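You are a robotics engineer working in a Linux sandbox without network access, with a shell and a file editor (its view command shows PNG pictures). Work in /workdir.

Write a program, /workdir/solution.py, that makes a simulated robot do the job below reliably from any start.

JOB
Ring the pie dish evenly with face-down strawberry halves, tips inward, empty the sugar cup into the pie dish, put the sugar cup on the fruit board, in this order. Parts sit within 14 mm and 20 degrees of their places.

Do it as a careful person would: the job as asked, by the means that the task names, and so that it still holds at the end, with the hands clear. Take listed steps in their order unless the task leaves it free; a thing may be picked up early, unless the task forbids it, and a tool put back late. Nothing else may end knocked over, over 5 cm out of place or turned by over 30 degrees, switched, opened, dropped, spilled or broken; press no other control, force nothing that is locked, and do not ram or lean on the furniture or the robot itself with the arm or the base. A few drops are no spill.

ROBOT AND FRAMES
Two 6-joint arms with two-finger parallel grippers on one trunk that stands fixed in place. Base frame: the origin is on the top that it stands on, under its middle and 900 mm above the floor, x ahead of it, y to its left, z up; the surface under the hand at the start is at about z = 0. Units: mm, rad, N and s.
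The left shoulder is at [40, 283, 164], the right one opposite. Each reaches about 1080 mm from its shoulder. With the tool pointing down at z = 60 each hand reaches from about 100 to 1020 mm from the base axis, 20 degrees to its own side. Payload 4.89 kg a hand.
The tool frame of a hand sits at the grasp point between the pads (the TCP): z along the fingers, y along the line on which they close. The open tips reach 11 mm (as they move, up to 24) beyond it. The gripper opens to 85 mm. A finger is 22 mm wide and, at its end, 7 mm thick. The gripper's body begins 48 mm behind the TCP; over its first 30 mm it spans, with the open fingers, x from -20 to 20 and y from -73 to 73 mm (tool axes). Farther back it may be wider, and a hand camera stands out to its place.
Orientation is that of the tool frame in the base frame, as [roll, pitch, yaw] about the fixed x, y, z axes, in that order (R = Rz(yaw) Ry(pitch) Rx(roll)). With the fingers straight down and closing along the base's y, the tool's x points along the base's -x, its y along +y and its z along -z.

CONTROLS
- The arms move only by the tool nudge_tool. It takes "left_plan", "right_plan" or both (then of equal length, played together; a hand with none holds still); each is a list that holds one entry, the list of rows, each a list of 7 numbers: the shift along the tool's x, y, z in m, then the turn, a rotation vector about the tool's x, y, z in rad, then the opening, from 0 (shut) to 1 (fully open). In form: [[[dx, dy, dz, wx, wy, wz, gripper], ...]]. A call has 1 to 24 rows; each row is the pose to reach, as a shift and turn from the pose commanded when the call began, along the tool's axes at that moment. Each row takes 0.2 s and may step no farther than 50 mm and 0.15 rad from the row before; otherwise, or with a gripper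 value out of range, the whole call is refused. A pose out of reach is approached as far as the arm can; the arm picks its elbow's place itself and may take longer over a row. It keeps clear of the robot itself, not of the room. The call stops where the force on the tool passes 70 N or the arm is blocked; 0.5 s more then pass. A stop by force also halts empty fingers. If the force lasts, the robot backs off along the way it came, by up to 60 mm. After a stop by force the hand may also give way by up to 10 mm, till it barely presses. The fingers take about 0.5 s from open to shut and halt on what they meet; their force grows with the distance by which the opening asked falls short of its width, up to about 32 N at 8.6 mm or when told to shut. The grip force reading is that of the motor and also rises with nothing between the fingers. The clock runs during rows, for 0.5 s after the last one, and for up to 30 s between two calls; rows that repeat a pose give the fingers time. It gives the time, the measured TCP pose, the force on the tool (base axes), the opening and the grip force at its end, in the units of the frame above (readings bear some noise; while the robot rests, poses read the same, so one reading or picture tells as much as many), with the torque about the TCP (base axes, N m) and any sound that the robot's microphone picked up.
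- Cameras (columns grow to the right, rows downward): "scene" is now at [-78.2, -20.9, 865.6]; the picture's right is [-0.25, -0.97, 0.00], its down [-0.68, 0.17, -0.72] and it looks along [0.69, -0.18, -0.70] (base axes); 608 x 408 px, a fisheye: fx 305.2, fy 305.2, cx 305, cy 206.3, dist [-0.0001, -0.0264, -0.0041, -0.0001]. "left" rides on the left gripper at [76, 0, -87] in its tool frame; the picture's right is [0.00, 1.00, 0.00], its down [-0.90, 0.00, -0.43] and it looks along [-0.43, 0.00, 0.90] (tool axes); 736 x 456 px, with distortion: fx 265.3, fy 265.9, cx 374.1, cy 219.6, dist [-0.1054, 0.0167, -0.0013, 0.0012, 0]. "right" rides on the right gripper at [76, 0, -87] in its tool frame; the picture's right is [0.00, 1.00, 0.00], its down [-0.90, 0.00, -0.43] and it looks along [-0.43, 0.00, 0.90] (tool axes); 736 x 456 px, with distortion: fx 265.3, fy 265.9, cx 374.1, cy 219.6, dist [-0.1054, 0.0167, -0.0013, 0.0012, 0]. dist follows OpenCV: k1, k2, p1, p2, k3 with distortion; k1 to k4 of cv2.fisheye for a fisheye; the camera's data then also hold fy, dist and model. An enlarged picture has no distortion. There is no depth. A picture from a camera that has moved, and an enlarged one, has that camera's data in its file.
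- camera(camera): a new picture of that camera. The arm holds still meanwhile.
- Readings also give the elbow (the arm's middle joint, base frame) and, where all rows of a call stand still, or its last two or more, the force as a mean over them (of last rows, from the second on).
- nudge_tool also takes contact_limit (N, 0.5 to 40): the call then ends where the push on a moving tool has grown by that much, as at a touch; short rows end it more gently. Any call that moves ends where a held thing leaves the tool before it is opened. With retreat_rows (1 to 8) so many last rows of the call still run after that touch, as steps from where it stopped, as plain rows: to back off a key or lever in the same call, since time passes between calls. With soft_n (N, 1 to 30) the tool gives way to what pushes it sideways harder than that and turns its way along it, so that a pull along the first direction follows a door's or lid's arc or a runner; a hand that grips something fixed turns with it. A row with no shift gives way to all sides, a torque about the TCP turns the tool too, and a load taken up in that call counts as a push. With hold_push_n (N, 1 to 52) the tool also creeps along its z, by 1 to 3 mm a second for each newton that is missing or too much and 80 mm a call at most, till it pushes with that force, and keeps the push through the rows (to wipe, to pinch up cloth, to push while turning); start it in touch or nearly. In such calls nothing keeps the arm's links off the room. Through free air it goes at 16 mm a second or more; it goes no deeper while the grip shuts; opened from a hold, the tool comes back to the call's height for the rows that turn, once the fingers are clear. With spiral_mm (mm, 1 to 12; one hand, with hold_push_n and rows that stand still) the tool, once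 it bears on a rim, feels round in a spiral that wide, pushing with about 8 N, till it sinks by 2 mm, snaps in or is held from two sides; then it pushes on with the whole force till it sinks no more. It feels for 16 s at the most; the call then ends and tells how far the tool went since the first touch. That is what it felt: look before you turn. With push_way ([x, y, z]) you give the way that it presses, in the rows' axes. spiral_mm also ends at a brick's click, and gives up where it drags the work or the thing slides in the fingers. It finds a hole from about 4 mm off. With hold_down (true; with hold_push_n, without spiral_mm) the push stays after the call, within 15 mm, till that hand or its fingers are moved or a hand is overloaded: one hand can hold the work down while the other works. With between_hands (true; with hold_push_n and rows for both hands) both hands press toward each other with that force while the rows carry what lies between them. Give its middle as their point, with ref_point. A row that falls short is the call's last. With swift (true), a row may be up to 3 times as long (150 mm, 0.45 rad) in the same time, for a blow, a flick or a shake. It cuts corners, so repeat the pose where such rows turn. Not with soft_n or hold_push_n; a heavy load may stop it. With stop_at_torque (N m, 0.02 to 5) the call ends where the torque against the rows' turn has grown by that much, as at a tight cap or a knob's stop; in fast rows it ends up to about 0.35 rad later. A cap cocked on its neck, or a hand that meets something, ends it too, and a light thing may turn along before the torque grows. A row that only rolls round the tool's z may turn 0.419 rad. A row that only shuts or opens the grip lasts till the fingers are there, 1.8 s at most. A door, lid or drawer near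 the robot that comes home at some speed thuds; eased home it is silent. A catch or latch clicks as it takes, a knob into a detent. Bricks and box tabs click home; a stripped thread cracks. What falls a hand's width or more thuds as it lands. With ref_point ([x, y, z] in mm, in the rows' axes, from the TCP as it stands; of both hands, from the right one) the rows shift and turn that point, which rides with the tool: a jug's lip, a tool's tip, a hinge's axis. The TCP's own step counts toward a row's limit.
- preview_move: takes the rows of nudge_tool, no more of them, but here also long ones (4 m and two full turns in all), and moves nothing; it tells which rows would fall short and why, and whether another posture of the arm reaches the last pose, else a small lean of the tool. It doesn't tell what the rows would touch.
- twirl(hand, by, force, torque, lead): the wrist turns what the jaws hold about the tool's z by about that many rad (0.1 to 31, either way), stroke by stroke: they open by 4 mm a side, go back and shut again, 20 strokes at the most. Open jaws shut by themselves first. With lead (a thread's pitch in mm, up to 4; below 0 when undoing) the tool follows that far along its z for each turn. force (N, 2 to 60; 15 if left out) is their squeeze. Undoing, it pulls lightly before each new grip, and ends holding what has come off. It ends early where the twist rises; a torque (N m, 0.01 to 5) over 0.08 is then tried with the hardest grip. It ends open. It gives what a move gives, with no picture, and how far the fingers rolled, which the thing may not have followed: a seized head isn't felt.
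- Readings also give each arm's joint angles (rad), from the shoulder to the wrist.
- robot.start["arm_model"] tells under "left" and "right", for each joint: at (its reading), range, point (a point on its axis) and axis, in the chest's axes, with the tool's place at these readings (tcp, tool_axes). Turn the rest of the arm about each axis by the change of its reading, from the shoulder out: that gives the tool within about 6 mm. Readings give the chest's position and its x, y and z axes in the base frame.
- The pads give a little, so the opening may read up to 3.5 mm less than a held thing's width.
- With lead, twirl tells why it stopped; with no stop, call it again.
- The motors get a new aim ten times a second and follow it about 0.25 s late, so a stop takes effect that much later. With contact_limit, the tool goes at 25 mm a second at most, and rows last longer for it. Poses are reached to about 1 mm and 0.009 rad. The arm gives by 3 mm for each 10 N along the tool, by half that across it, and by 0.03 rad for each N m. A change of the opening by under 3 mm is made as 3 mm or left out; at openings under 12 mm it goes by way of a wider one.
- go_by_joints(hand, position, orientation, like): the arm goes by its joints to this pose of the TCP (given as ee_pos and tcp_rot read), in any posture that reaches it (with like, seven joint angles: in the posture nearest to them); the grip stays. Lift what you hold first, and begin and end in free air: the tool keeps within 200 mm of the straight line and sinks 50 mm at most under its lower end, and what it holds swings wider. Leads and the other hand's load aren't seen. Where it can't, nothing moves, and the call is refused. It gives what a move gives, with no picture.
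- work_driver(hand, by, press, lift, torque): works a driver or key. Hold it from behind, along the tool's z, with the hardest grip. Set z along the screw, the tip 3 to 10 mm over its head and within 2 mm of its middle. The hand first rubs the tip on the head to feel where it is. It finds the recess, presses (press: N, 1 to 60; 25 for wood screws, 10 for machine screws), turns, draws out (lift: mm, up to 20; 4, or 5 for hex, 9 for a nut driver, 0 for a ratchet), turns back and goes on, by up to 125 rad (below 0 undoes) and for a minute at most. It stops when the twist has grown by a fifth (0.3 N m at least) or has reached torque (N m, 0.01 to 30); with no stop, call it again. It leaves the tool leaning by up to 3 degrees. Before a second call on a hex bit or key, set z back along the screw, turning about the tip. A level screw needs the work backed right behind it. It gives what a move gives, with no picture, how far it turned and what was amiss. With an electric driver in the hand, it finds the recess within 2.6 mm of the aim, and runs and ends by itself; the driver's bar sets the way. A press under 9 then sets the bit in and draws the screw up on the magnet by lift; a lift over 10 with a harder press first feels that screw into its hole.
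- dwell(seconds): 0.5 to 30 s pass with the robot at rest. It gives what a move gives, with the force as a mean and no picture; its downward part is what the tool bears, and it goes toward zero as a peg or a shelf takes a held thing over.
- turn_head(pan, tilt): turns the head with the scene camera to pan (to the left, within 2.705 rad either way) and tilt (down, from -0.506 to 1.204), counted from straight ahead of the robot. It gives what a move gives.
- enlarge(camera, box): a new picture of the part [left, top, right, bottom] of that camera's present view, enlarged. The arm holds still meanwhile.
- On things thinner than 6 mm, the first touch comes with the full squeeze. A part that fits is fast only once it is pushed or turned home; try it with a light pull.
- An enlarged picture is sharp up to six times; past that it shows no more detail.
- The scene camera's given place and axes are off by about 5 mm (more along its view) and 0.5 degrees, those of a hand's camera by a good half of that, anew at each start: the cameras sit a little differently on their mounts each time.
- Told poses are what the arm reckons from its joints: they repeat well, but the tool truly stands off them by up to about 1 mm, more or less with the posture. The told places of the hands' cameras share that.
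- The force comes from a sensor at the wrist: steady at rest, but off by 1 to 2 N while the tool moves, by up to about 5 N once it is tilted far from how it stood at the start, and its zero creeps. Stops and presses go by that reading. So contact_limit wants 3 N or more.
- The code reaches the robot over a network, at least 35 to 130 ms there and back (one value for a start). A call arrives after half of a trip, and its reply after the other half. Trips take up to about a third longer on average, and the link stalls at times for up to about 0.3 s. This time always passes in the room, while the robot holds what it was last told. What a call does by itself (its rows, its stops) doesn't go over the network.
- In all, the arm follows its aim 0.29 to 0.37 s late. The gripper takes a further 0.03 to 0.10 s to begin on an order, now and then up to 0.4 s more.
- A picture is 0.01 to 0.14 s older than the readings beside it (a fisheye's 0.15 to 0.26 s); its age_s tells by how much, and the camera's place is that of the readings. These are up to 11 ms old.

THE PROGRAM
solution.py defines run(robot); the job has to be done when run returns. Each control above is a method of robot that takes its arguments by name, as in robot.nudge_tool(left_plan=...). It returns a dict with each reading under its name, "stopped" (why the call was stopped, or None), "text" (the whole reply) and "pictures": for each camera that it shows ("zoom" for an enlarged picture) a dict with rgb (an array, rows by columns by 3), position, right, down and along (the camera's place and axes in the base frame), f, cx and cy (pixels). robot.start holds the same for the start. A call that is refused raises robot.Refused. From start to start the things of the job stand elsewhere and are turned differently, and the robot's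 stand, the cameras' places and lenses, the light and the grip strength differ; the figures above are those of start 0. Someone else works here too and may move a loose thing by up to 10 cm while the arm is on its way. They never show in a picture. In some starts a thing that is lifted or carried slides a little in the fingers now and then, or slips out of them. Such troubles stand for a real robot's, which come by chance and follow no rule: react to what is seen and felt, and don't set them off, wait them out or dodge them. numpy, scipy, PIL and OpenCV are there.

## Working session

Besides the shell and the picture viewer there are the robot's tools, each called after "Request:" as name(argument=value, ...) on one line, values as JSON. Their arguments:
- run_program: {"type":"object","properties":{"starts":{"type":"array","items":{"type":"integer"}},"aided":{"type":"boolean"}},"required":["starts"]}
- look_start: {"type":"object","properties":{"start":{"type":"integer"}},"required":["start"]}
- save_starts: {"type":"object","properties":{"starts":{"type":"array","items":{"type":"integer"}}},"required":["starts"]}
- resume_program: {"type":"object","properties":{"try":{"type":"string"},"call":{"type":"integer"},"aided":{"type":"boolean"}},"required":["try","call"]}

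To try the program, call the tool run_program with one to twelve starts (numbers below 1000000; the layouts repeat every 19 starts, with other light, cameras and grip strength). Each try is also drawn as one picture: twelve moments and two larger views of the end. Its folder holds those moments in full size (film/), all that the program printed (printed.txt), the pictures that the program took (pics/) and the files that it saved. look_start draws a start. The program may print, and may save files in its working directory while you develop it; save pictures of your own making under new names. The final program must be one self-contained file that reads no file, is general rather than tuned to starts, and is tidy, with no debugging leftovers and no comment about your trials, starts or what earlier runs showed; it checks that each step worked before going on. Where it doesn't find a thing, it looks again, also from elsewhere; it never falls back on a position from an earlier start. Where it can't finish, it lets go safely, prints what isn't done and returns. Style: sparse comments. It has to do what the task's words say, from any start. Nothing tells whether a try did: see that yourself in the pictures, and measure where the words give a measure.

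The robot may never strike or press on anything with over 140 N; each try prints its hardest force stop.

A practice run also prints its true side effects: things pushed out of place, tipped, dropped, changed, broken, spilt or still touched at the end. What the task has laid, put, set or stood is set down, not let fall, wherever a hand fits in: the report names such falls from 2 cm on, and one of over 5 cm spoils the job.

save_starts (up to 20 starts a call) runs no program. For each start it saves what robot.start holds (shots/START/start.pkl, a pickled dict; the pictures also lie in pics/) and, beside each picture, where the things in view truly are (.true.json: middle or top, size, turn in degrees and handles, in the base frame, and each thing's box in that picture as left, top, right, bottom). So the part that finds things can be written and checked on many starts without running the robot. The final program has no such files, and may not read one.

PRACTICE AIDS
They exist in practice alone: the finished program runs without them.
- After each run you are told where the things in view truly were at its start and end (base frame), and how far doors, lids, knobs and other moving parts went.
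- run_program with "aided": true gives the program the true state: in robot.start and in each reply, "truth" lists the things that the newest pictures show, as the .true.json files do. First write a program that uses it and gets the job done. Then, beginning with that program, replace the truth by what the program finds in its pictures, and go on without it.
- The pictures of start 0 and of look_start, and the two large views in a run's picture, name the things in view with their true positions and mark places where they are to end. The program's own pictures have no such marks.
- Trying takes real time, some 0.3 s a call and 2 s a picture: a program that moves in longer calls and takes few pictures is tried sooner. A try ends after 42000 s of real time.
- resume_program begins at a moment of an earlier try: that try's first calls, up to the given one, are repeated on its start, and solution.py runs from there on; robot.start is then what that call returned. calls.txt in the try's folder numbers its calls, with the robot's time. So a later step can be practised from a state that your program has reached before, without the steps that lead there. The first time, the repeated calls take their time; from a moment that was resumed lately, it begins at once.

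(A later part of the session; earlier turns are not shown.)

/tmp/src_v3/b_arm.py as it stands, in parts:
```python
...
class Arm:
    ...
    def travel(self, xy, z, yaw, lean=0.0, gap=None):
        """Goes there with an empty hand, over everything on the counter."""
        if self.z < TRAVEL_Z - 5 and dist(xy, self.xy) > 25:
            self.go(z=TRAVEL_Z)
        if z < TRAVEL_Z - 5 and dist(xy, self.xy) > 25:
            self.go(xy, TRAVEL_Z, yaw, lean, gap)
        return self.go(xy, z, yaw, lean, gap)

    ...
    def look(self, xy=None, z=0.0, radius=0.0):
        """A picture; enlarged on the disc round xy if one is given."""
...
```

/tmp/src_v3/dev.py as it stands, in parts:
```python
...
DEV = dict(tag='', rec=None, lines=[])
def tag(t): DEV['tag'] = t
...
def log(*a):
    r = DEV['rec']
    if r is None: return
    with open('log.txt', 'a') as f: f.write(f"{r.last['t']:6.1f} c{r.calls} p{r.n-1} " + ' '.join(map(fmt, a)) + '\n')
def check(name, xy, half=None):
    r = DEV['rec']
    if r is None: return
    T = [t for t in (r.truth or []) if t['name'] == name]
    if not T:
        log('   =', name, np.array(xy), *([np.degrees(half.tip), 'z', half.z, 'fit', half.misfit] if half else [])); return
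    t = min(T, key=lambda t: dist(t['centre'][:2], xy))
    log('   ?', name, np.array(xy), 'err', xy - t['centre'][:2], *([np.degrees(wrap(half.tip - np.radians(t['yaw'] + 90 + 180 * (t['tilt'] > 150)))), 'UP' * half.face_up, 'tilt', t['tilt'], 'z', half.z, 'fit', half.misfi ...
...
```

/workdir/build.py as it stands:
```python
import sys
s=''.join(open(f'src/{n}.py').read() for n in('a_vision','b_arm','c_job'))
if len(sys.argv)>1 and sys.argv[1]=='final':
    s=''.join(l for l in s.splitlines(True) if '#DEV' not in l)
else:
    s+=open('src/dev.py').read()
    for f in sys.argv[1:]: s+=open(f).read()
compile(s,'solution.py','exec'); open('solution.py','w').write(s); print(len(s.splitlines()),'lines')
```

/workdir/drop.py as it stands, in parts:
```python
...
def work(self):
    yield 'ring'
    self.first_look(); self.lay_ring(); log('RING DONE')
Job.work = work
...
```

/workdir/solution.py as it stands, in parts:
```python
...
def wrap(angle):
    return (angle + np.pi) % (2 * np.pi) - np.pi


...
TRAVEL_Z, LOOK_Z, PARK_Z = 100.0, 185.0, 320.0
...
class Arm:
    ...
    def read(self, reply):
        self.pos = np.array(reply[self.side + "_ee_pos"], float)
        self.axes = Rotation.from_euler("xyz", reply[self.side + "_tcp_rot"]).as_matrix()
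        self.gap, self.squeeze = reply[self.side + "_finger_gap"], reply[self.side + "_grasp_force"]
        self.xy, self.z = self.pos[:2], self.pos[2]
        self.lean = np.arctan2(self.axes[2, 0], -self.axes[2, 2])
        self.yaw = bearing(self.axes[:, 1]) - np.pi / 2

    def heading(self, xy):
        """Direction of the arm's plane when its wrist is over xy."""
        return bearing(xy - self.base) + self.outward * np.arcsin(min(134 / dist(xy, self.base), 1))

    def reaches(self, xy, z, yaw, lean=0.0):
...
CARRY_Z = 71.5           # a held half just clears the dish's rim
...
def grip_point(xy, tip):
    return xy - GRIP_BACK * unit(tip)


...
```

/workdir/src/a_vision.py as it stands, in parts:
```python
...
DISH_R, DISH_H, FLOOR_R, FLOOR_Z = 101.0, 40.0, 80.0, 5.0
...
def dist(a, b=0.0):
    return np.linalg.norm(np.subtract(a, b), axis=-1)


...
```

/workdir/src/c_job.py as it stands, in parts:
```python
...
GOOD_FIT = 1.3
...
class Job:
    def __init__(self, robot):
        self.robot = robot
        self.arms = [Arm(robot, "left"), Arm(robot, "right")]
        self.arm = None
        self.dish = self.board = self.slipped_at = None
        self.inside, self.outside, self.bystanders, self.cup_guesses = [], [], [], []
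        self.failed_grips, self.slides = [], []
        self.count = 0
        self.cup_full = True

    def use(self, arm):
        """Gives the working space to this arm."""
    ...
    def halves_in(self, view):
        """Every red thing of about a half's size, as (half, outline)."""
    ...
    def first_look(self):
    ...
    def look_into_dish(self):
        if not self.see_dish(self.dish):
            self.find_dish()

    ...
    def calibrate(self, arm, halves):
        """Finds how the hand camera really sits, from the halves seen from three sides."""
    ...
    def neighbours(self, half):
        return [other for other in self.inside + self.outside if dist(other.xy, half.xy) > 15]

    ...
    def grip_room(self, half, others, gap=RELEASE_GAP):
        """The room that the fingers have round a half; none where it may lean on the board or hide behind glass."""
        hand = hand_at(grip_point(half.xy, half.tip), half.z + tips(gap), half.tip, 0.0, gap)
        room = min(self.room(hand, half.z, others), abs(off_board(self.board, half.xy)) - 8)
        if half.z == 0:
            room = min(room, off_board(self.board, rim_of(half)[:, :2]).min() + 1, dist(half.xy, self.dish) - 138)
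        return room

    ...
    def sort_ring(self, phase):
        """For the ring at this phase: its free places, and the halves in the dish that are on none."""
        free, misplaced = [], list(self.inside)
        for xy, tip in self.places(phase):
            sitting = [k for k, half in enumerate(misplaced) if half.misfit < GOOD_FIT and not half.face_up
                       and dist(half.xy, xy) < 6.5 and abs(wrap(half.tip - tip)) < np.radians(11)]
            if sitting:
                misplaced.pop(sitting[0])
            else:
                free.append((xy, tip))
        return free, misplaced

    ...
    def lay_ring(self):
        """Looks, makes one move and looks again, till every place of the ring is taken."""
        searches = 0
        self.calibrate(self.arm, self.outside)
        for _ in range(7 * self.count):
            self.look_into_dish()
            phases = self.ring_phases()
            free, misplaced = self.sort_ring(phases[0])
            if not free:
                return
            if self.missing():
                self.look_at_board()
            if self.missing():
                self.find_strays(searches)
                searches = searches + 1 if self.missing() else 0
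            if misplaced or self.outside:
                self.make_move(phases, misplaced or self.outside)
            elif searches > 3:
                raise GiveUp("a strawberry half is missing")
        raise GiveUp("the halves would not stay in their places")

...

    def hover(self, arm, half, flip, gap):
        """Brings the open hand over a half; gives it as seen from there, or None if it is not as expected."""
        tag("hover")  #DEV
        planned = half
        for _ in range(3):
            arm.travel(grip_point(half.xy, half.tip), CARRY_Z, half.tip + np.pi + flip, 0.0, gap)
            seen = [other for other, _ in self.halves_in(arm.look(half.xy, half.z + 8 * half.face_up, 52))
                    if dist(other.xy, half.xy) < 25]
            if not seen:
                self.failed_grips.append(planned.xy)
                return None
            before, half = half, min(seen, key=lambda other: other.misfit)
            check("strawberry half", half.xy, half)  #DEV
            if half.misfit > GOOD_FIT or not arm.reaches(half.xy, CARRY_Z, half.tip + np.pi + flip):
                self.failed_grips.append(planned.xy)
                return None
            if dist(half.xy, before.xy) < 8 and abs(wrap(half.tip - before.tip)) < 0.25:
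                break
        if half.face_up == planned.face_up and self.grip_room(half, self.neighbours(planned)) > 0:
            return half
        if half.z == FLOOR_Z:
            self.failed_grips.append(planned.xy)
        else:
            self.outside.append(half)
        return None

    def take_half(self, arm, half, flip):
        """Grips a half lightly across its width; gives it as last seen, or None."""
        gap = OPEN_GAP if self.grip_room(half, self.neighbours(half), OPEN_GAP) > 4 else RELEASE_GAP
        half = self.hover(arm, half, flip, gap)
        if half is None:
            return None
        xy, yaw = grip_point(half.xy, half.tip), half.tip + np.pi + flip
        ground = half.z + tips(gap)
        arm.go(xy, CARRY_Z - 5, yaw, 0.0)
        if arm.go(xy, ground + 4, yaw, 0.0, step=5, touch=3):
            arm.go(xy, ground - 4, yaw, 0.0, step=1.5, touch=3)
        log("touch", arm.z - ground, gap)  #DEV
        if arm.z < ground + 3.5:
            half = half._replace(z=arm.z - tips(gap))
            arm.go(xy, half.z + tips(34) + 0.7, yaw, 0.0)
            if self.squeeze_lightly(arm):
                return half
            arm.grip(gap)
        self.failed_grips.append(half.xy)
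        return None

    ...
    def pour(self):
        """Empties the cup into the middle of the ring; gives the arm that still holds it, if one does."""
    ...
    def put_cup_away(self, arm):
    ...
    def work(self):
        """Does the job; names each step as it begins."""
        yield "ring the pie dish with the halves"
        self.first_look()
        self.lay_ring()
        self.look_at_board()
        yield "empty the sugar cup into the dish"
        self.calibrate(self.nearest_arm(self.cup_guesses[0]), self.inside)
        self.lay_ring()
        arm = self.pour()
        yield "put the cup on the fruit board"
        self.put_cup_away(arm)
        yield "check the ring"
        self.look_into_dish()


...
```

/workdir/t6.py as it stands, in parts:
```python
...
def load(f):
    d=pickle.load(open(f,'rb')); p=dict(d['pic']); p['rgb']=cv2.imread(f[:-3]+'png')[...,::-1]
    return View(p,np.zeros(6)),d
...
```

View /workdir/runs/027_start18/film.png

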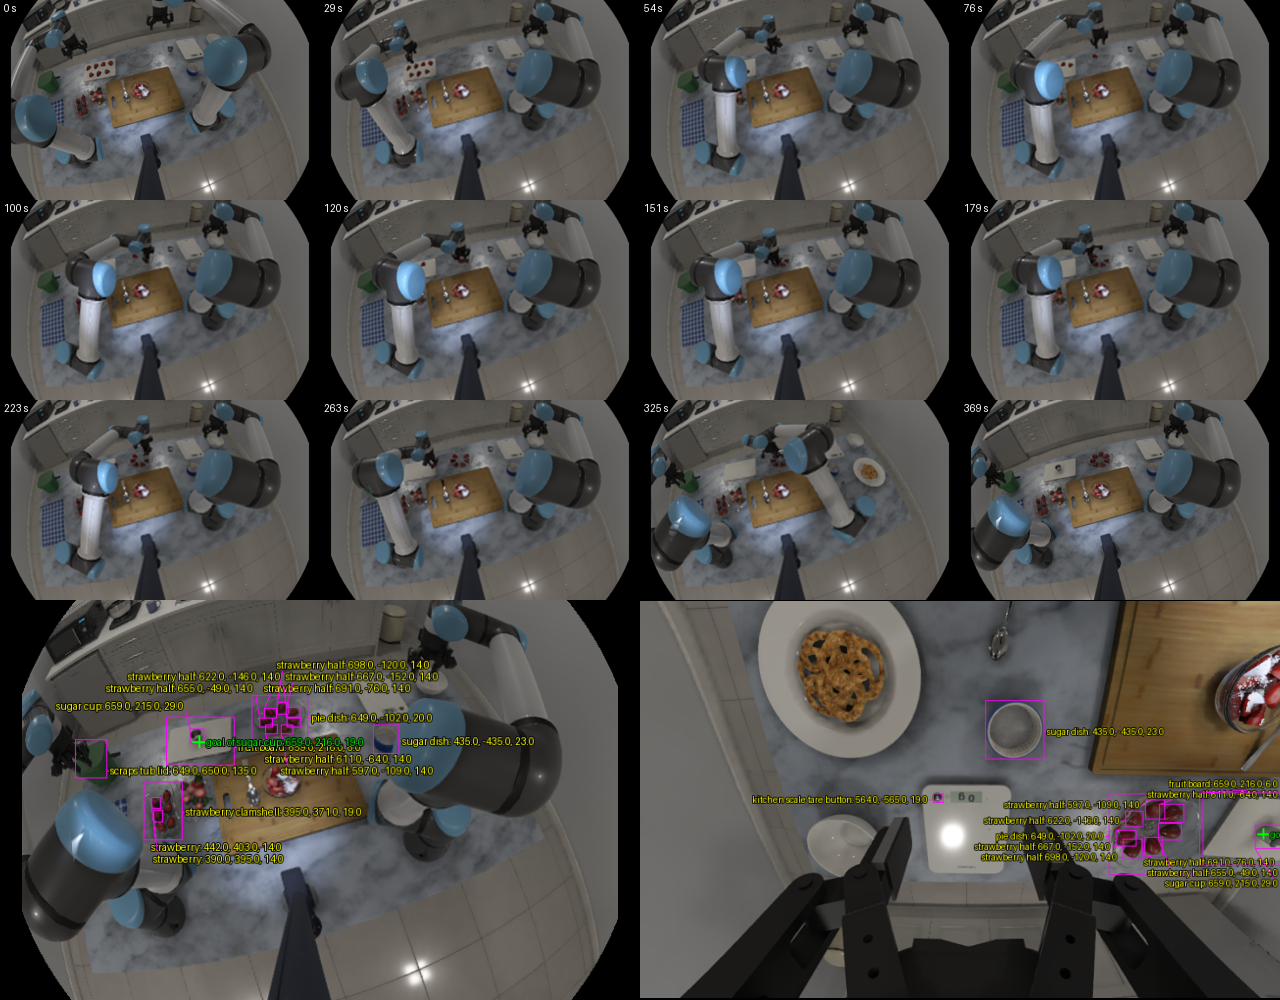

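```bash
cd /workdir && awk '$1>190 && $1<275' runs/027_start0/log.txt | grep -v "z 5.0" | cut -c1-150 | head -50; ls runs/027_start0/p02[7-9]*png runs/027_start0/p03[0-8]*png | tr '\n' ' '
```

```text
 191.0 c123 p27 dish 1.6
 191.0 c123 p27    ? pie dish [ 613.7 -110.9] err [-0.3 -0.9]
 191.0 c123 p27 move left [674.2 278. ] -> [ 619.5 -163.6] flip 0 
 195.5 c126 p28    ? strawberry half [674.9 277.3] err [-0.1 -0.7] 0.731  tilt 0 z 12.0 fit 0.248
 200.5 c129 p28 stopped [681.1 272.5  33.4] stopped in row 6 (left hand): the force on the tool changed by as much as was asked; the commanded pose no
 200.5 c129 p28 touch -0.3 47.0
 203.0 c131 p28 grip 34.3 7.4
 208.1 c134 p29 held 34.3 7.4 (([ 0.2 -0.3] -0.458 0.854) ([19.7 -8.8] -169.4 15.9))
 213.4 c137 p29 laid 0.1 7.8
 218.9 c142 p30 dish 1.6
 218.9 c142 p30    ? pie dish [ 614.5 -110.8] err [ 0.5 -0.8]
 218.9 c142 p30 slide [601.5 262.2] -> [610.5 262.2] cost -4.8 gap 14.0 h 15.0 
 231.6 c146 p30 stopped [594.2 260.4  52.6] stopped in row 7 (left hand): the force on the tool changed by as much as was asked; the commanded pose no
 231.6 c146 p30 pressed 1.3
 237.6 c150 p31 dish 1.4
 237.6 c150 p31    ? pie dish [ 613.9 -111.4] err [-0.1 -1.4]
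 240.5 c152 p32 board 0.842
 240.5 c152 p32    ? fruit board [618.5 192.6] err [-1.5 -0.4]
 240.5 c152 p32    ? strawberry half [610.1 261.4] err [ 0.1 -0.6] 1.4  tilt 0 z 12.0 fit 0.404
 240.5 c152 p32 move left [610.1 261.4] -> [ 561.3 -105.3] flip 0 
 245.7 c155 p33    ? strawberry half [609.9 261.1] err [-0.1 -0.9] -0.3  tilt 0 z 12.0 fit 0.32
 249.8 c158 p34 dish 1.5
 249.8 c158 p34    ? pie dish [ 614.7 -111.3] err [ 0.7 -1.3]
 252.7 c160 p35 board 0.856
 252.7 c160 p35    ? fruit board [619.5 192.6] err [-0.5 -0.4]
 252.7 c160 p35    ? strawberry half [610.3 262.1] err [0.3 0.1] 1.9  tilt 0 z 12.0 fit 0.373
 252.7 c160 p35 slide [610.3 262.1] -> [618.1 266.6] cost -4.8 gap 14.0 h 15.0 
 266.5 c164 p35 stopped [603.2 260.2  52.9] stopped in row 6 (left hand): the force on the tool changed by as much as was asked; the commanded pose no
 266.5 c164 p35 pressed 1.6
 272.5 c168 p36 dish 1.5
 272.5 c168 p36    ? pie dish [ 614.1 -111.9] err [ 0.1 -1.9]
runs/027_start0/p027_dish.png runs/027_start0/p028_hover.png runs/027_start0/p029_held.png runs/027_start0/p030_dish.png runs/027_start0/p031_dish.png runs/027_start0/p032_board.png runs/027_start0/p033_hover.png runs/027_start0/p034_dish.png runs/027_start0/p035_board.png runs/027_start0/p036_dish.png runs/027_start0/p037_board.png runs/027_start0/p038_hover.png 
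```

```bash
cd /workdir && grep -n -A2 "move left \[60" runs/027_start0/log.txt | cut -c1-150; python3 - <<'E'
exec(open('/workdir/solution.py').read())
a=Arm.__new__(Arm); a.base=np.array([40.,283.]); a.outward=1
for xy,tip in (([609.9,261.1],np.radians(-77+90-0.3)),([610.1,261.4],np.radians(-77+90+1.4))):
    xy=np.array(xy); print(a.reaches(xy,CARRY_Z,tip+np.pi),a.reaches(grip_point(xy,tip),TRAVEL_Z,tip+np.pi),np.degrees(wrap(tip+np.pi-a.heading(xy))))
import pickle
d=pickle.load(open('/workdir/shots/0/start.pkl','rb')); print(d['arm_model']['left']['range'])
E
```

```text
False False -178.68833529474102
False False -177.01463919994828
[[-2.96706, 2.96706], [-1.65806, 1.95477], [0.0, 0.0], [0.03491, 2.86234], [-1.15192, 4.76475], [-2.96706, 2.96706], [-3.05433, 3.05433]]
```

```bash
cd /workdir && python3 - <<'E'
exec(open('/workdir/solution.py').read())
import pickle
d=pickle.load(open('/workdir/shots/0/start.pkl','rb')); print(d['arm_model']['left']['point'][0])
a=Arm.__new__(Arm); a.base=np.array(d['arm_model']['left']['point'][0][:2]); a.outward=1
q=pickle.load(open('runs/027_start0/p033_hover.pkl','rb')); print(q['read']['left_ee_pos'],q['read']['left_tcp_rot'],q['read']['left_joint angles'],[ (t['centre'],t['yaw']) for t in q['truth'] if t['name']=='strawberry half' and t['centre'][1]>200])
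xy=np.array([609.9,261.1])
for tip in np.radians([20,25,27,29,31,35]): print(np.degrees(tip),a.reaches(xy,CARRY_Z,tip+np.pi),a.reaches(grip_point(xy,tip),TRAVEL_Z,tip+np.pi))
E
grep -n "move left" runs/027_start0/log.txt | cut -c1-150; grep -n "\[60[0-3]" runs/027_start0/log.txt | cut -c1-150 | head
```

```text
[60.0, 420.0, 0.0]
[602.8, 260.0, 71.2] [3.14, 0.0, 0.25] [0.047, 0.354, 0.0, 1.908, 2.262, 1.571, -2.845] [([610.0, 262.0, 21.0], -77.0)]
20.0 True True
25.0 True True
27.0 True True
29.000000000000004 True True
31.0 True True
35.0 True True
21:  38.6 c20 p9 move left [626.   92.7] -> [631.3 -62.2] flip 0 
31:  65.4 c39 p12 move left [567.5 138.1] -> [ 576.1 -148.5] flip 0 
42:  96.8 c59 p15 move left [654.3 212.3] -> [664.8 -93.9] flip 0 
54: 124.8 c78 p18 move left [653.2 148.4] -> [585.6 -66.1] flip 3.1 
67: 150.7 c97 p21 move left [597.4 261. ] -> [ 561.5 -105.2] flip 0 
80: 163.1 c105 p24 move left [574.6 206.3] -> [ 659.2 -139.8] flip 0 
94: 191.0 c123 p27 move left [674.2 278. ] -> [ 619.5 -163.6] flip 0 
123: 240.5 c152 p32 move left [610.1 261.4] -> [ 561.3 -105.3] flip 0 
150: 275.3 c170 p37 move left [615.6 264.7] -> [ 561.5 -105.8] flip 3.1 
68: 156.0 c100 p22    ? strawberry half [601.2 261.6] err [-0.8 -0.4] -0.389  tilt 0 z 12.0 fit 0.29
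78: 163.1 c105 p24    ? strawberry half [601.5 262.2] err [-0.5  0.2] 1.1  tilt 0 z 12.0 fit 0.271
109: 218.9 c142 p30 slide [601.5 262.2] -> [610.5 262.2] cost -4.8 gap 14.0 h 15.0 
137: 266.5 c164 p35 stopped [603.2 260.2  52.9] stopped in row 6 (left hand): the force on the tool changed by as much as was asked; the commanded pos
```

```bash
cd /workdir && python3 - <<'E'
p='src/c_job.py'; s=open(p).read()
a=s.index("    def hover(self"); b=s.index("    def take_half(self")
s=s[:a]+'''    def hover(self, arm, half, flip, gap):
        """Brings the open hand over a half; gives it as seen from there, or None if the plan no longer holds."""
        tag("hover")  #DEV
        planned = half
        for _ in range(3):
            arm.travel(grip_point(half.xy, half.tip), CARRY_Z, half.tip + np.pi + flip, 0.0, gap)
            seen = [other for other, _ in self.halves_in(arm.look(half.xy, half.z + 8 * half.face_up, 52))
                    if dist(other.xy, half.xy) < 25 and other.misfit < GOOD_FIT]
            if not seen:
                log("not seen", planned.xy)  #DEV
                self.failed_grips.append(planned.xy)
                return None
            before, half = half, min(seen, key=lambda other: other.misfit)
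            check("strawberry half", half.xy, half)  #DEV
            if dist(half.xy, before.xy) < 8 and abs(wrap(half.tip - before.tip)) < 0.18:
                if half.face_up == planned.face_up and self.grip_room(half, self.neighbours(planned)) > 0:
                    return half
                break
            if not arm.reaches(grip_point(half.xy, half.tip), TRAVEL_Z, half.tip + np.pi + flip):
                break
        log("replan", half.xy)  #DEV
        if half.z == FLOOR_Z:
            self.failed_grips.append(planned.xy)
        else:
            self.outside.append(half)
        return None

'''+s[b:]
open(p,'w').write(s)
E
grep -h "MOVED \(pie\|fruit\)" runs/*/log.txt -H | cut -c1-140 | head -12
echo; for d in runs/0[12]*_start*; do [ -f $d/log.txt ] && grep -H "MOVED sugar" $d/log.txt | head -1; done | awk '{z=$11; print $1,$(NF-1)}' | awk '{gsub(/\)/,"",$2); if ($2<40) print}' | head
python3 - <<'E'
import glob,re
for f in sorted(glob.glob('/workdir/runs/0[12]*/log.txt')):
    L=open(f).read().splitlines()
    if not any('stood' in l for l in L): continue
    k=max(i for i,l in enumerate(L) if ' dish ' in l and 'pie' not in l)
    if k<max(i for i,l in enumerate(L) if 'stood' in l): continue
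    fits=[(float(l.split()[-1]),'UP' in l) for l in L[k:] if 'strawberry half' in l]
    print(f.split('/')[3],len(fits),max(fits) if fits else None,sum(u for _,u in fits),end=' | ')
E
```

```text
runs/018_start12/log.txt: 300.8 c179 p37 MOVED pie dish (657.0 -204.0 20.0) (663.0 -208.0 20.0) 0
runs/018_start7/log.txt: 130.6 c82 p19 MOVED pie dish (645.0 -116.0 20.0) (632.0 -94.0 20.0) 0
runs/018_start7/log.txt: 362.3 c270 p66 MOVED pie dish (632.0 -91.0 20.0) (632.0 -89.0 20.0) 0

018_start1 7 (0.287, False) 0 | 018_start10 8 (13.6, False) 0 | 018_start11 7 (0.388, False) 0 | 018_start12 7 (0.378, False) 0 | 018_start13 7 (0.312, False) 0 | 018_start9 7 (0.39, False) 0 | 019_start2 7 (0.363, False) 0 | 019_start3 7 (0.472, False) 0 | 019_start4 7 (0.394, False) 0 | 019_start5 7 (0.413, False) 0 | 019_start6 7 (0.505, False) 0 | 019_start8 7 (0.333, False) 0 | 026_start15 7 (0.305, False) 0 | 026_start16 7 (0.343, False) 0 | 026_start17 7 (0.36, False) 0 | 027_start0 7 (0.277, False) 0 | 027_start14 7 (0.29, False) 0 | 027_start18 7 (0.294, False) 0 | 027_start7 7 (0.327, False) 0 | 
```

```bash
cd /workdir && python3 - <<'E'
p='src/c_job.py'; s=open(p).read()
s=s.replace("""        self.count = 0
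        self.cup_full = True
""","""        self.count = 0
        self.tolerance = 6.5, np.radians(11)
        self.cup_full = True
""")
s=s.replace("""                       and dist(half.xy, xy) < 6.5 and abs(wrap(half.tip - tip)) < np.radians(11)]""",
"""                       and dist(half.xy, xy) < self.tolerance[0] and abs(wrap(half.tip - tip)) < self.tolerance[1]]""")
s=s.replace("""        arm = self.pour()
        yield "put the cup on the fruit board"
        self.put_cup_away(arm)
        yield "check the ring"
        self.look_into_dish()
""","""        self.tolerance = 11.0, np.radians(17)
        arm = self.pour()
        yield "put the cup on the fruit board"
        self.put_cup_away(arm)
        yield "check that the ring still holds"
        self.lay_ring()
""")
s=s.replace("""        searches = 0
        self.calibrate(self.arm, self.outside)
        for _""","""        searches = 0
        for _""")
s=s.replace("""        self.first_look()
        self.lay_ring()
""","""        self.first_look()
        self.calibrate(self.arm, self.outside)
        self.lay_ring()
""")
open(p,'w').write(s)
p='drop.py'; s=open(p).read()
s=s.replace("self.first_look(); self.lay_ring()","self.first_look(); self.calibrate(self.arm, self.outside); self.lay_ring()")
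open(p,'w').write(s)
E
python3 build.py
cat > judge.py <<'E'
import sys,glob,pickle,numpy as np
for d in sorted(glob.glob(f'runs/{sys.argv[1]}_start*'),key=lambda d:int(d.split('start')[1])):
    f=sorted(glob.glob(d+'/p*_*.pkl'))[-1]; T=pickle.load(open(f,'rb'))['truth'] or []
    D=[t for t in T if t['name']=='pie dish']
    if not D: print(d,'no dish in the last picture'); continue
    H=[t for t in T if t['name']=='strawberry half']; v=np.array([t['centre'][:2] for t in H])-D[0]['centre'][:2]
    a=np.arctan2(v[:,1],v[:,0]); ph=np.angle(np.exp(7j*a).mean())/7; pl=ph+np.round((a-ph)*7/2/np.pi)*2*np.pi/7
    e=np.linalg.norm(v-53*np.c_[np.cos(pl),np.sin(pl)],axis=1); t=np.degrees(np.angle(np.exp(1j*(np.radians([h['yaw']+90 for h in H])-pl-np.pi))))
    print(d[5:],len(H),f'err {e.max():.1f} ang {np.abs(t).max():.1f} tilt',max(h['tilt'] for h in H))
E
python3 judge.py 027
```

```text
1283 lines
027_start0 7 err 2.1 ang 3.6 tilt 0
027_start7 7 err 2.4 ang 3.4 tilt 0
027_start14 7 err 2.1 ang 3.4 tilt 0
027_start18 7 err 3.6 ang 6.4 tilt 0
```

Request:
run_program(starts=[101,102,103,104,105,106,107,108], aided=true)

```text
start 101: the program ran to its end; ended at 310 s after 197 calls; force stops 0; side effects: none; picture: runs/028_start101/film.png
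truly, at the start (base frame, mm): pie dish middle [658.0, -254.0, 20.0], turned -74.0 degrees; strawberry half middle [687.0, -55.0, 21.0], turned 108.0 degrees; strawberry half middle [700.0, 5.0, 21.0], turned -102.0 degrees; strawberry half middle [686.0, 67.0, 21.0], turned 84.0 degrees; strawberry half middle [686.0, 134.0, 21.0], turned 65.0 degrees; strawberry half middle [620.0, -26.0, 21.0], turned -62.0 degrees; strawberry half middle [606.0, 39.0, 21.0], turned 76.0 degrees; strawberry half middle [619.0, 101.0, 21.0], turned -63.0 degrees; sugar cup middle [634.0, -477.0, 17.0], turned -141.0 degrees; fruit board middle [653.0, 38.0, 6.0], turned 90.0 degrees; strawberry top middle [459.0, 131.0, 21.0], turned -116.0 degrees; strawberry top middle [484.0, 131.0, 13.0], turned -98.0 degrees; strawberry top middle [473.0, 187.0, 10.0], turned -101.0 degrees; strawberry top middle [446.0, 159.0, 10.0], turned -96.0 degrees; strawberry top middle [421.0, 129.0, 11.0], turned -111.0 degrees; clamshell lid middle [415.0, 146.0, 13.0], turned to 180.0 degrees (shut 0.0, open 180.0)
truly, at the end (base frame, mm): pie dish middle [658.0, -254.0, 20.0], turned -74.0 degrees; strawberry half middle [694.0, -217.0, 14.0], turned 138.0 degrees; strawberry half middle [613.0, -227.0, 14.0], turned -116.0 degrees; strawberry half middle [711.0, -258.0, 14.0], turned 85.0 degrees; strawberry half middle [689.0, -297.0, 14.0], turned 36.0 degrees; strawberry half middle [644.0, -306.0, 14.0], turned -17.0 degrees; strawberry half middle [650.0, -202.0, 14.0], turned -171.0 degrees; strawberry half middle [608.0, -275.0, 14.0], turned -70.0 degrees; sugar cup middle [651.0, 40.0, 29.0], turned -142.0 degrees; fruit board middle [653.0, 38.0, 6.0], turned 90.0 degrees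; scraps tub lid middle [649.0, 550.0, 135.0], turned to -0.0 degrees (shut 0.0, open 108.0); sugar dish middle [435.0, -535.0, 23.0], turned -90.0 degrees; scraps tub middle [650.0, 550.0, 64.0], turned -90.0 degrees; tea towel middle [345.0, 552.0, 3.0], its own corners [[178.0, 666.0, 1.0], [180.0, 661.0, 3.0], [187.0, 662.0, 4.0], [192.0, 662.0, 6.0]], 27% lying open; teaspoon middle [265.0, -550.0, 7.0], turned -15.0 degrees; kitchen scale tare button middle [564.0, -665.0, 19.0], slid to -0.0 (shut 0.0, open 2.0)
truly, parts that move: clamshell lid turns from 0 (shut) to 180 (open) degrees: 180 at the start, 180 to 180 on the way, 180 at the end; scraps tub lid turns from 0 (shut) to 108 (open) degrees: -0 at the start, -0 to -0 on the way, -0 at the end; kitchen scale tare button slides from 0 (shut) to 2 (open) mm: -0 at the start, -0 to -0 on the way, -0 at the end; scraps tub handle turns from -138 (shut) to 138 (open) degrees: -138 at the start, -138 to -138 on the way, -138 at the end

start 102: the program ran to its end; ended at 318 s after 199 calls; force stops 0; side effects: none; picture: runs/028_start102/film.png
truly, at the start (base frame, mm): pie dish middle [645.0, -116.0, 20.0], turned 24.0 degrees; strawberry half middle [631.0, 168.0, 21.0], turned 98.0 degrees; strawberry half middle [653.0, 226.0, 21.0], turned -111.0 degrees; strawberry half middle [650.0, 289.0, 21.0], turned 75.0 degrees; strawberry half middle [660.0, 354.0, 21.0], turned 56.0 degrees; strawberry half middle [569.0, 208.0, 21.0], turned -71.0 degrees; strawberry half middle [567.0, 274.0, 21.0], turned 66.0 degrees; strawberry half middle [589.0, 333.0, 21.0], turned -72.0 degrees; sugar cup middle [555.0, -313.0, 17.0], turned -112.0 degrees; fruit board middle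 [612.0, 265.0, 6.0], turned 81.0 degrees; strawberry top middle [409.0, 281.0, 21.0], turned -116.0 degrees; strawberry top middle [434.0, 281.0, 13.0], turned -98.0 degrees; strawberry top middle [423.0, 337.0, 10.0], turned -101.0 degrees; strawberry top middle [396.0, 309.0, 10.0], turned -96.0 degrees; strawberry middle [398.0, 406.0, 15.0], turned 76.0 degrees; strawberry top middle [371.0, 279.0, 11.0], turned -111.0 degrees
truly, at the end (base frame, mm): pie dish middle [645.0, -116.0, 20.0], turned 24.0 degrees; strawberry half middle [656.0, -62.0, 14.0], turned 169.0 degrees; strawberry half middle [614.0, -75.0, 14.0], turned -141.0 degrees; strawberry half middle [694.0, -93.0, 14.0], turned 119.0 degrees; strawberry half middle [658.0, -169.0, 14.0], turned 13.0 degrees; strawberry half middle [612.0, -158.0, 14.0], turned -36.0 degrees; strawberry half middle [694.0, -139.0, 14.0], turned 65.0 degrees; strawberry half middle [594.0, -116.0, 14.0], turned -90.0 degrees; sugar cup middle [613.0, 265.0, 29.0], turned -97.0 degrees; fruit board middle [612.0, 265.0, 6.0], turned 81.0 degrees; scraps tub lid middle [599.0, 700.0, 135.0], turned to -0.0 degrees (shut 0.0, open 108.0); kitchen scale tare button middle [514.0, -515.0, 19.0], slid to -0.0 (shut 0.0, open 2.0); strawberry middle [392.0, 453.0, 14.0], turned -71.0 degrees; strawberry middle [398.0, 406.0, 15.0], turned 76.0 degrees; sugar dish middle [385.0, -385.0, 23.0], turned -90.0 degrees; strawberry clamshell middle [345.0, 421.0, 19.0], turned -81.0 degrees
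truly, parts that move: kitchen scale tare button slides from 0 (shut) to 2 (open) mm: -0 at the start, -0 to -0 on the way, -0 at the end; scraps tub lid turns from 0 (shut) to 108 (open) degrees: -0 at the start, -0 to -0 on the way, -0 at the end; clamshell lid turns from 0 (shut) to 180 (open) degrees: 180 at the start, 180 to 180 on the way, 180 at the end

start 103: the program ran to its end; ended at 413 s after 249 calls; force stops 0; side effects: none; picture: runs/028_start103/film.png
truly, at the start (base frame, mm): pie dish middle [663.0, -99.0, 20.0], turned 84.0 degrees; strawberry half middle [670.0, 89.0, 21.0], turned 84.0 degrees; strawberry half middle [706.0, 139.0, 21.0], turned -125.0 degrees; strawberry half middle [718.0, 202.0, 21.0], turned 60.0 degrees; strawberry half middle [745.0, 262.0, 21.0], turned 41.0 degrees; strawberry half middle [621.0, 143.0, 21.0], turned -85.0 degrees; strawberry half middle [634.0, 208.0, 21.0], turned 52.0 degrees; strawberry half middle [670.0, 259.0, 21.0], turned -87.0 degrees; sugar cup middle [623.0, -281.0, 17.0], turned -47.0 degrees; fruit board middle [676.0, 188.0, 6.0], turned 67.0 degrees; strawberry slice middle [385.0, -48.0, 70.0], turned -155.0 degrees; strawberry slice middle [394.0, -34.0, 60.0], turned 86.0 degrees; strawberry top middle [484.0, 231.0, 13.0], turned -98.0 degrees; strawberry slice middle [383.0, -73.0, 54.0], turned -47.0 degrees; strawberry slice middle [372.0, -55.0, 60.0], turned 126.0 degrees; strawberry top middle [459.0, 231.0, 21.0], turned -116.0 degrees
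truly, at the end (base frame, mm): pie dish middle [663.0, -99.0, 20.0], turned 84.0 degrees; strawberry half middle [716.0, -91.0, 14.0], turned 105.0 degrees; strawberry half middle [639.0, -51.0, 14.0], turned -153.0 degrees; strawberry half middle [686.0, -52.0, 14.0], turned 156.0 degrees; strawberry half middle [664.0, -152.0, 14.0], turned 1.0 degrees; strawberry half middle [622.0, -133.0, 14.0], turned -52.0 degrees; strawberry half middle [705.0, -131.0, 14.0], turned 55.0 degrees; strawberry half middle [612.0, -89.0, 14.0], turned -102.0 degrees; sugar cup middle [677.0, 191.0, 29.0], turned -32.0 degrees; fruit board middle [676.0, 188.0, 6.0], turned 67.0 degrees; scraps tub lid middle [649.0, 650.0, 135.0], turned to -0.0 degrees (shut 0.0, open 108.0); sugar dish middle [435.0, -435.0, 23.0], turned -90.0 degrees; strawberry middle [442.0, 403.0, 14.0], turned -71.0 degrees; strawberry middle [390.0, 395.0, 14.0], turned -74.0 degrees; kitchen scale tare button middle [564.0, -565.0, 19.0], slid to -0.0 (shut 0.0, open 2.0); strawberry clamshell middle [395.0, 371.0, 19.0], turned -81.0 degrees
truly, parts that move: scraps tub lid turns from 0 (shut) to 108 (open) degrees: -0 at the start, -0 to -0 on the way, -0 at the end; kitchen scale tare button slides from 0 (shut) to 2 (open) mm: -0 at the start, -0 to -0 on the way, -0 at the end; clamshell lid turns from 0 (shut) to 180 (open) degrees: 180 at the start, 180 to 180 on the way, 180 at the end

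start 104: the program ran to its end; ended at 405 s after 255 calls; force stops 0; side effects: none; picture: runs/028_start104/film.png
truly, at the start (base frame, mm): pie dish middle [668.0, -72.0, 20.0], turned -89.0 degrees; strawberry half middle [660.0, 108.0, 21.0], turned 86.0 degrees; strawberry half middle [694.0, 159.0, 21.0], turned -123.0 degrees; strawberry half middle [704.0, 222.0, 21.0], turned 62.0 degrees; strawberry half middle [729.0, 283.0, 21.0], turned 43.0 degrees; strawberry half middle [608.0, 160.0, 21.0], turned -83.0 degrees; strawberry half middle [620.0, 225.0, 21.0], turned 54.0 degrees; strawberry half middle [654.0, 278.0, 21.0], turned -85.0 degrees; sugar cup middle [624.0, -265.0, 17.0], turned -41.0 degrees; fruit board middle [662.0, 206.0, 6.0], turned 69.0 degrees; sugar dish middle [435.0, -335.0, 23.0], turned -90.0 degrees; strawberry top middle [459.0, 331.0, 21.0], turned -116.0 degrees; strawberry top middle [484.0, 331.0, 13.0], turned -98.0 degrees; strawberry top middle [421.0, 329.0, 11.0], turned -111.0 degrees; strawberry slice middle [394.0, 66.0, 60.0], turned 86.0 degrees; strawberry top middle [446.0, 359.0, 10.0], turned -96.0 degrees
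truly, at the end (base frame, mm): pie dish middle [668.0, -73.0, 20.0], turned -89.0 degrees; strawberry half middle [672.0, -125.0, 14.0], turned 5.0 degrees; strawberry half middle [637.0, -31.0, 14.0], turned -143.0 degrees; strawberry half middle [720.0, -58.0, 14.0], turned 113.0 degrees; strawberry half middle [714.0, -101.0, 14.0], turned 56.0 degrees; strawberry half middle [630.0, -109.0, 14.0], turned -45.0 degrees; strawberry half middle [688.0, -24.0, 14.0], turned 162.0 degrees; strawberry half middle [615.0, -66.0, 14.0], turned -98.0 degrees; sugar cup middle [661.0, 208.0, 29.0], turned -26.0 degrees; fruit board middle [662.0, 206.0, 6.0], turned 69.0 degrees; strawberry middle [442.0, 503.0, 14.0], turned -71.0 degrees; strawberry middle [390.0, 495.0, 14.0], turned -74.0 degrees; strawberry middle [448.0, 456.0, 15.0], turned 76.0 degrees; strawberry clamshell middle [395.0, 471.0, 19.0], turned -81.0 degrees; strawberry middle [404.0, 450.0, 15.0], turned -106.0 degrees; strawberry middle [339.0, 483.0, 15.0], turned 131.0 degrees
truly, parts that move: kitchen scale tare button slides from 0 (shut) to 2 (open) mm: -0 at the start, -0 to -0 on the way, -0 at the end; clamshell lid turns from 0 (shut) to 180 (open) degrees: 180 at the start, 180 to 180 on the way, 180 at the end

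start 105: the program ran to its end; ended at 410 s after 280 calls; force stops 0; side effects: none; picture: runs/028_start105/film.png
truly, at the start (base frame, mm): pie dish middle [675.0, -209.0, 20.0], turned -95.0 degrees; strawberry half middle [683.0, -23.0, 21.0], turned 104.0 degrees; strawberry half middle [699.0, 37.0, 21.0], turned -105.0 degrees; strawberry half middle [689.0, 99.0, 21.0], turned 81.0 degrees; strawberry half middle [693.0, 166.0, 21.0], turned 62.0 degrees; strawberry half middle [617.0, 11.0, 21.0], turned -65.0 degrees; strawberry half middle [608.0, 76.0, 21.0], turned 72.0 degrees; strawberry half middle [624.0, 137.0, 21.0], turned -66.0 degrees; sugar cup middle [657.0, -377.0, 17.0], turned 128.0 degrees; fruit board middle [654.0, 72.0, 6.0], turned 87.0 degrees; strawberry slice middle [394.0, -34.0, 60.0], turned 86.0 degrees; strawberry slice middle [385.0, -48.0, 70.0], turned -155.0 degrees; kitchen scale middle [650.0, -510.0, 9.0], turned -90.0 degrees; strawberry slice middle [357.0, -18.0, 56.0], turned 110.0 degrees; strawberry slice middle [365.0, -9.0, 51.0], turned -86.0 degrees; strawberry slice middle [387.0, -32.0, 55.0], turned 4.0 degrees
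truly, at the end (base frame, mm): pie dish middle [675.0, -209.0, 20.0], turned -95.0 degrees; strawberry half middle [724.0, -191.0, 14.0], turned 111.0 degrees; strawberry half middle [648.0, -165.0, 14.0], turned -148.0 degrees; strawberry half middle [692.0, -160.0, 14.0], turned 161.0 degrees; strawberry half middle [681.0, -262.0, 14.0], turned 9.0 degrees; strawberry half middle [637.0, -248.0, 14.0], turned -46.0 degrees; strawberry half middle [720.0, -237.0, 14.0], turned 59.0 degrees; strawberry half middle [623.0, -205.0, 14.0], turned -97.0 degrees; sugar cup middle [655.0, -378.0, 17.0], turned 123.0 degrees; fruit board middle [654.0, 72.0, 6.0], turned 87.0 degrees; scraps tub lid middle [649.0, 650.0, 135.0], turned to -0.0 degrees (shut 0.0, open 108.0); sugar dish middle [435.0, -435.0, 23.0], turned -90.0 degrees; strawberry middle [442.0, 403.0, 14.0], turned -71.0 degrees; kitchen scale tare button middle [564.0, -565.0, 19.0], slid to -0.0 (shut 0.0, open 2.0); strawberry middle [390.0, 395.0, 14.0], turned -74.0 degrees; strawberry clamshell middle [395.0, 371.0, 19.0], turned -81.0 degrees
truly, parts that move: scraps tub lid turns from 0 (shut) to 108 (open) degrees: -0 at the start, -0 to -0 on the way, -0 at the end; kitchen scale tare button slides from 0 (shut) to 2 (open) mm: -0 at the start, -0 to -0 on the way, -0 at the end; clamshell lid turns from 0 (shut) to 180 (open) degrees: 180 at the start, 180 to 180 on the way, 180 at the end
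Not done from this step on: empty the sugar cup into the dish (the sugar would not leave the cup)

start 106: the program ran to its end; ended at 317 s after 199 calls; force stops 0; side effects: none; picture: runs/028_start106/film.png
truly, at the start (base frame, mm): pie dish middle [675.0, -81.0, 20.0], turned 88.0 degrees; strawberry half middle [667.0, 90.0, 21.0], turned 91.0 degrees; strawberry half middle [696.0, 145.0, 21.0], turned -118.0 degrees; strawberry half middle [700.0, 208.0, 21.0], turned 68.0 degrees; strawberry half middle [719.0, 272.0, 21.0], turned 49.0 degrees; strawberry half middle [611.0, 138.0, 21.0], turned -78.0 degrees; strawberry half middle [616.0, 204.0, 21.0], turned 59.0 degrees; strawberry half middle [645.0, 259.0, 21.0], turned -79.0 degrees; sugar cup middle [550.0, -236.0, 17.0], turned 117.0 degrees; fruit board middle [660.0, 189.0, 6.0], turned 74.0 degrees; sugar dish middle [435.0, -335.0, 23.0], turned -90.0 degrees; strawberry slice middle [394.0, 66.0, 60.0], turned 86.0 degrees; strawberry slice middle [385.0, 52.0, 70.0], turned -155.0 degrees; strawberry slice middle [387.0, 68.0, 55.0], turned 4.0 degrees; strawberry slice middle [365.0, 91.0, 51.0], turned -86.0 degrees; strawberry slice middle [357.0, 82.0, 56.0], turned 110.0 degrees
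truly, at the end (base frame, mm): pie dish middle [675.0, -81.0, 20.0], turned 88.0 degrees; strawberry half middle [687.0, -31.0, 14.0], turned 167.0 degrees; strawberry half middle [641.0, -40.0, 14.0], turned -141.0 degrees; strawberry half middle [723.0, -58.0, 14.0], turned 117.0 degrees; strawberry half middle [688.0, -132.0, 14.0], turned 15.0 degrees; strawberry half middle [642.0, -123.0, 14.0], turned -38.0 degrees; strawberry half middle [722.0, -102.0, 14.0], turned 66.0 degrees; strawberry half middle [621.0, -84.0, 14.0], turned -89.0 degrees; sugar cup middle [659.0, 194.0, 29.0], turned 132.0 degrees; fruit board middle [660.0, 189.0, 6.0], turned 74.0 degrees; strawberry middle [442.0, 503.0, 14.0], turned -71.0 degrees; strawberry middle [448.0, 456.0, 15.0], turned 76.0 degrees; strawberry clamshell middle [395.0, 471.0, 19.0], turned -81.0 degrees; strawberry middle [404.0, 450.0, 15.0], turned -106.0 degrees; strawberry middle [348.0, 444.0, 15.0], turned -95.0 degrees; kitchen scale tare button middle [564.0, -465.0, 19.0], slid to -0.0 (shut 0.0, open 2.0)
truly, parts that move: kitchen scale tare button slides from 0 (shut) to 2 (open) mm: -0 at the start, -0 to -0 on the way, -0 at the end; clamshell lid turns from 0 (shut) to 180 (open) degrees: 180 at the start, 180 to 180 on the way, 180 at the end

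start 107: the program ran to its end; ended at 352 s after 208 calls; force stops 0; side effects: none; picture: runs/028_start107/film.png
truly, at the start (base frame, mm): pie dish middle [657.0, -204.0, 20.0], turned -108.0 degrees; strawberry half middle [685.0, 87.0, 21.0], turned 105.0 degrees; strawberry half middle [700.0, 147.0, 21.0], turned -104.0 degrees; strawberry half middle [689.0, 210.0, 21.0], turned 81.0 degrees; strawberry half middle [692.0, 276.0, 21.0], turned 63.0 degrees; strawberry half middle [619.0, 120.0, 21.0], turned -64.0 degrees; strawberry half middle [608.0, 185.0, 21.0], turned 73.0 degrees; strawberry half middle [623.0, 246.0, 21.0], turned -65.0 degrees; sugar cup middle [616.0, -376.0, 17.0], turned -10.0 degrees; fruit board middle [655.0, 181.0, 6.0], turned 88.0 degrees; strawberry top middle [459.0, 231.0, 21.0], turned -116.0 degrees; strawberry top middle [484.0, 231.0, 13.0], turned -98.0 degrees; strawberry top middle [446.0, 259.0, 10.0], turned -96.0 degrees; strawberry top middle [421.0, 229.0, 11.0], turned -111.0 degrees; strawberry top middle [473.0, 287.0, 10.0], turned -101.0 degrees; clamshell lid middle [415.0, 246.0, 13.0], turned to 180.0 degrees (shut 0.0, open 180.0)
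truly, at the end (base frame, mm): pie dish middle [657.0, -204.0, 20.0], turned -108.0 degrees; strawberry half middle [708.0, -216.0, 14.0], turned 77.0 degrees; strawberry half middle [615.0, -171.0, 14.0], turned -128.0 degrees; strawberry half middle [659.0, -151.0, 14.0], turned -179.0 degrees; strawberry half middle [698.0, -172.0, 14.0], turned 130.0 degrees; strawberry half middle [634.0, -252.0, 14.0], turned -26.0 degrees; strawberry half middle [681.0, -253.0, 14.0], turned 26.0 degrees; strawberry half middle [605.0, -216.0, 14.0], turned -76.0 degrees; sugar cup middle [654.0, 182.0, 29.0], turned 5.0 degrees; fruit board middle [655.0, 181.0, 6.0], turned 88.0 degrees; scraps tub lid middle [649.0, 650.0, 135.0], turned to -0.0 degrees (shut 0.0, open 108.0); sugar dish middle [435.0, -435.0, 23.0], turned -90.0 degrees; strawberry middle [442.0, 403.0, 14.0], turned -71.0 degrees; strawberry middle [390.0, 395.0, 14.0], turned -74.0 degrees; kitchen scale tare button middle [564.0, -565.0, 19.0], slid to -0.0 (shut 0.0, open 2.0); strawberry clamshell middle [395.0, 371.0, 19.0], turned -81.0 degrees
truly, parts that move: clamshell lid turns from 0 (shut) to 180 (open) degrees: 180 at the start, 180 to 180 on the way, 180 at the end; scraps tub lid turns from 0 (shut) to 108 (open) degrees: -0 at the start, -0 to -0 on the way, -0 at the end; kitchen scale tare button slides from 0 (shut) to 2 (open) mm: -0 at the start, -0 to -0 on the way, -0 at the end

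start 108: the program ran to its end; ended at 411 s after 275 calls; force stops 0; side effects: none; picture: runs/028_start108/film.png
truly, at the start (base frame, mm): pie dish middle [667.0, -147.0, 20.0], turned 4.0 degrees; strawberry half middle [706.0, 141.0, 21.0], turned 106.0 degrees; strawberry half middle [720.0, 201.0, 21.0], turned -103.0 degrees; strawberry half middle [708.0, 263.0, 21.0], turned 82.0 degrees; strawberry half middle [710.0, 330.0, 21.0], turned 63.0 degrees; strawberry half middle [639.0, 173.0, 21.0], turned -63.0 degrees; strawberry half middle [628.0, 238.0, 21.0], turned 74.0 degrees; strawberry half middle [642.0, 299.0, 21.0], turned -65.0 degrees; sugar cup middle [607.0, -356.0, 17.0], turned 125.0 degrees; fruit board middle [674.0, 235.0, 6.0], turned 89.0 degrees; strawberry slice middle [385.0, -148.0, 70.0], turned -155.0 degrees; strawberry slice middle [394.0, -134.0, 60.0], turned 86.0 degrees; strawberry slice middle [387.0, -131.0, 55.0], turned 4.0 degrees; strawberry slice middle [372.0, -155.0, 60.0], turned 126.0 degrees; strawberry slice middle [393.0, -156.0, 48.0], turned -38.0 degrees; strawberry slice middle [383.0, -173.0, 54.0], turned -47.0 degrees
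truly, at the end (base frame, mm): pie dish middle [667.0, -147.0, 20.0], turned 4.0 degrees; strawberry half middle [708.0, -115.0, 14.0], turned 131.0 degrees; strawberry half middle [624.0, -113.0, 14.0], turned -131.0 degrees; strawberry half middle [667.0, -93.0, 14.0], turned -180.0 degrees; strawberry half middle [689.0, -195.0, 14.0], turned 27.0 degrees; strawberry half middle [643.0, -194.0, 14.0], turned -24.0 degrees; strawberry half middle [718.0, -160.0, 14.0], turned 77.0 degrees; strawberry half middle [615.0, -157.0, 14.0], turned -77.0 degrees; sugar cup middle [606.0, -352.0, 17.0], turned 123.0 degrees; fruit board middle [674.0, 235.0, 6.0], turned 89.0 degrees; scraps tub lid middle [649.0, 550.0, 135.0], turned to -0.0 degrees (shut 0.0, open 108.0); sugar dish middle [435.0, -535.0, 23.0], turned -90.0 degrees; scraps tub middle [650.0, 550.0, 64.0], turned -90.0 degrees; tea towel middle [345.0, 552.0, 3.0], its own corners [[178.0, 666.0, 1.0], [180.0, 661.0, 3.0], [187.0, 662.0, 4.0], [191.0, 662.0, 6.0]], 27% lying open; teaspoon middle [265.0, -550.0, 7.0], turned -15.0 degrees; kitchen scale tare button middle [564.0, -665.0, 19.0], slid to -0.0 (shut 0.0, open 2.0)
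truly, parts that move: scraps tub lid turns from 0 (shut) to 108 (open) degrees: -0 at the start, -0 to -0 on the way, -0 at the end; kitchen scale tare button slides from 0 (shut) to 2 (open) mm: -0 at the start, -0 to -0 on the way, -0 at the end; clamshell lid turns from 0 (shut) to 180 (open) degrees: 180 at the start, 180 to 180 on the way, 180 at the end
Not done from this step on: empty the sugar cup into the dish (the sugar would not leave the cup)
```

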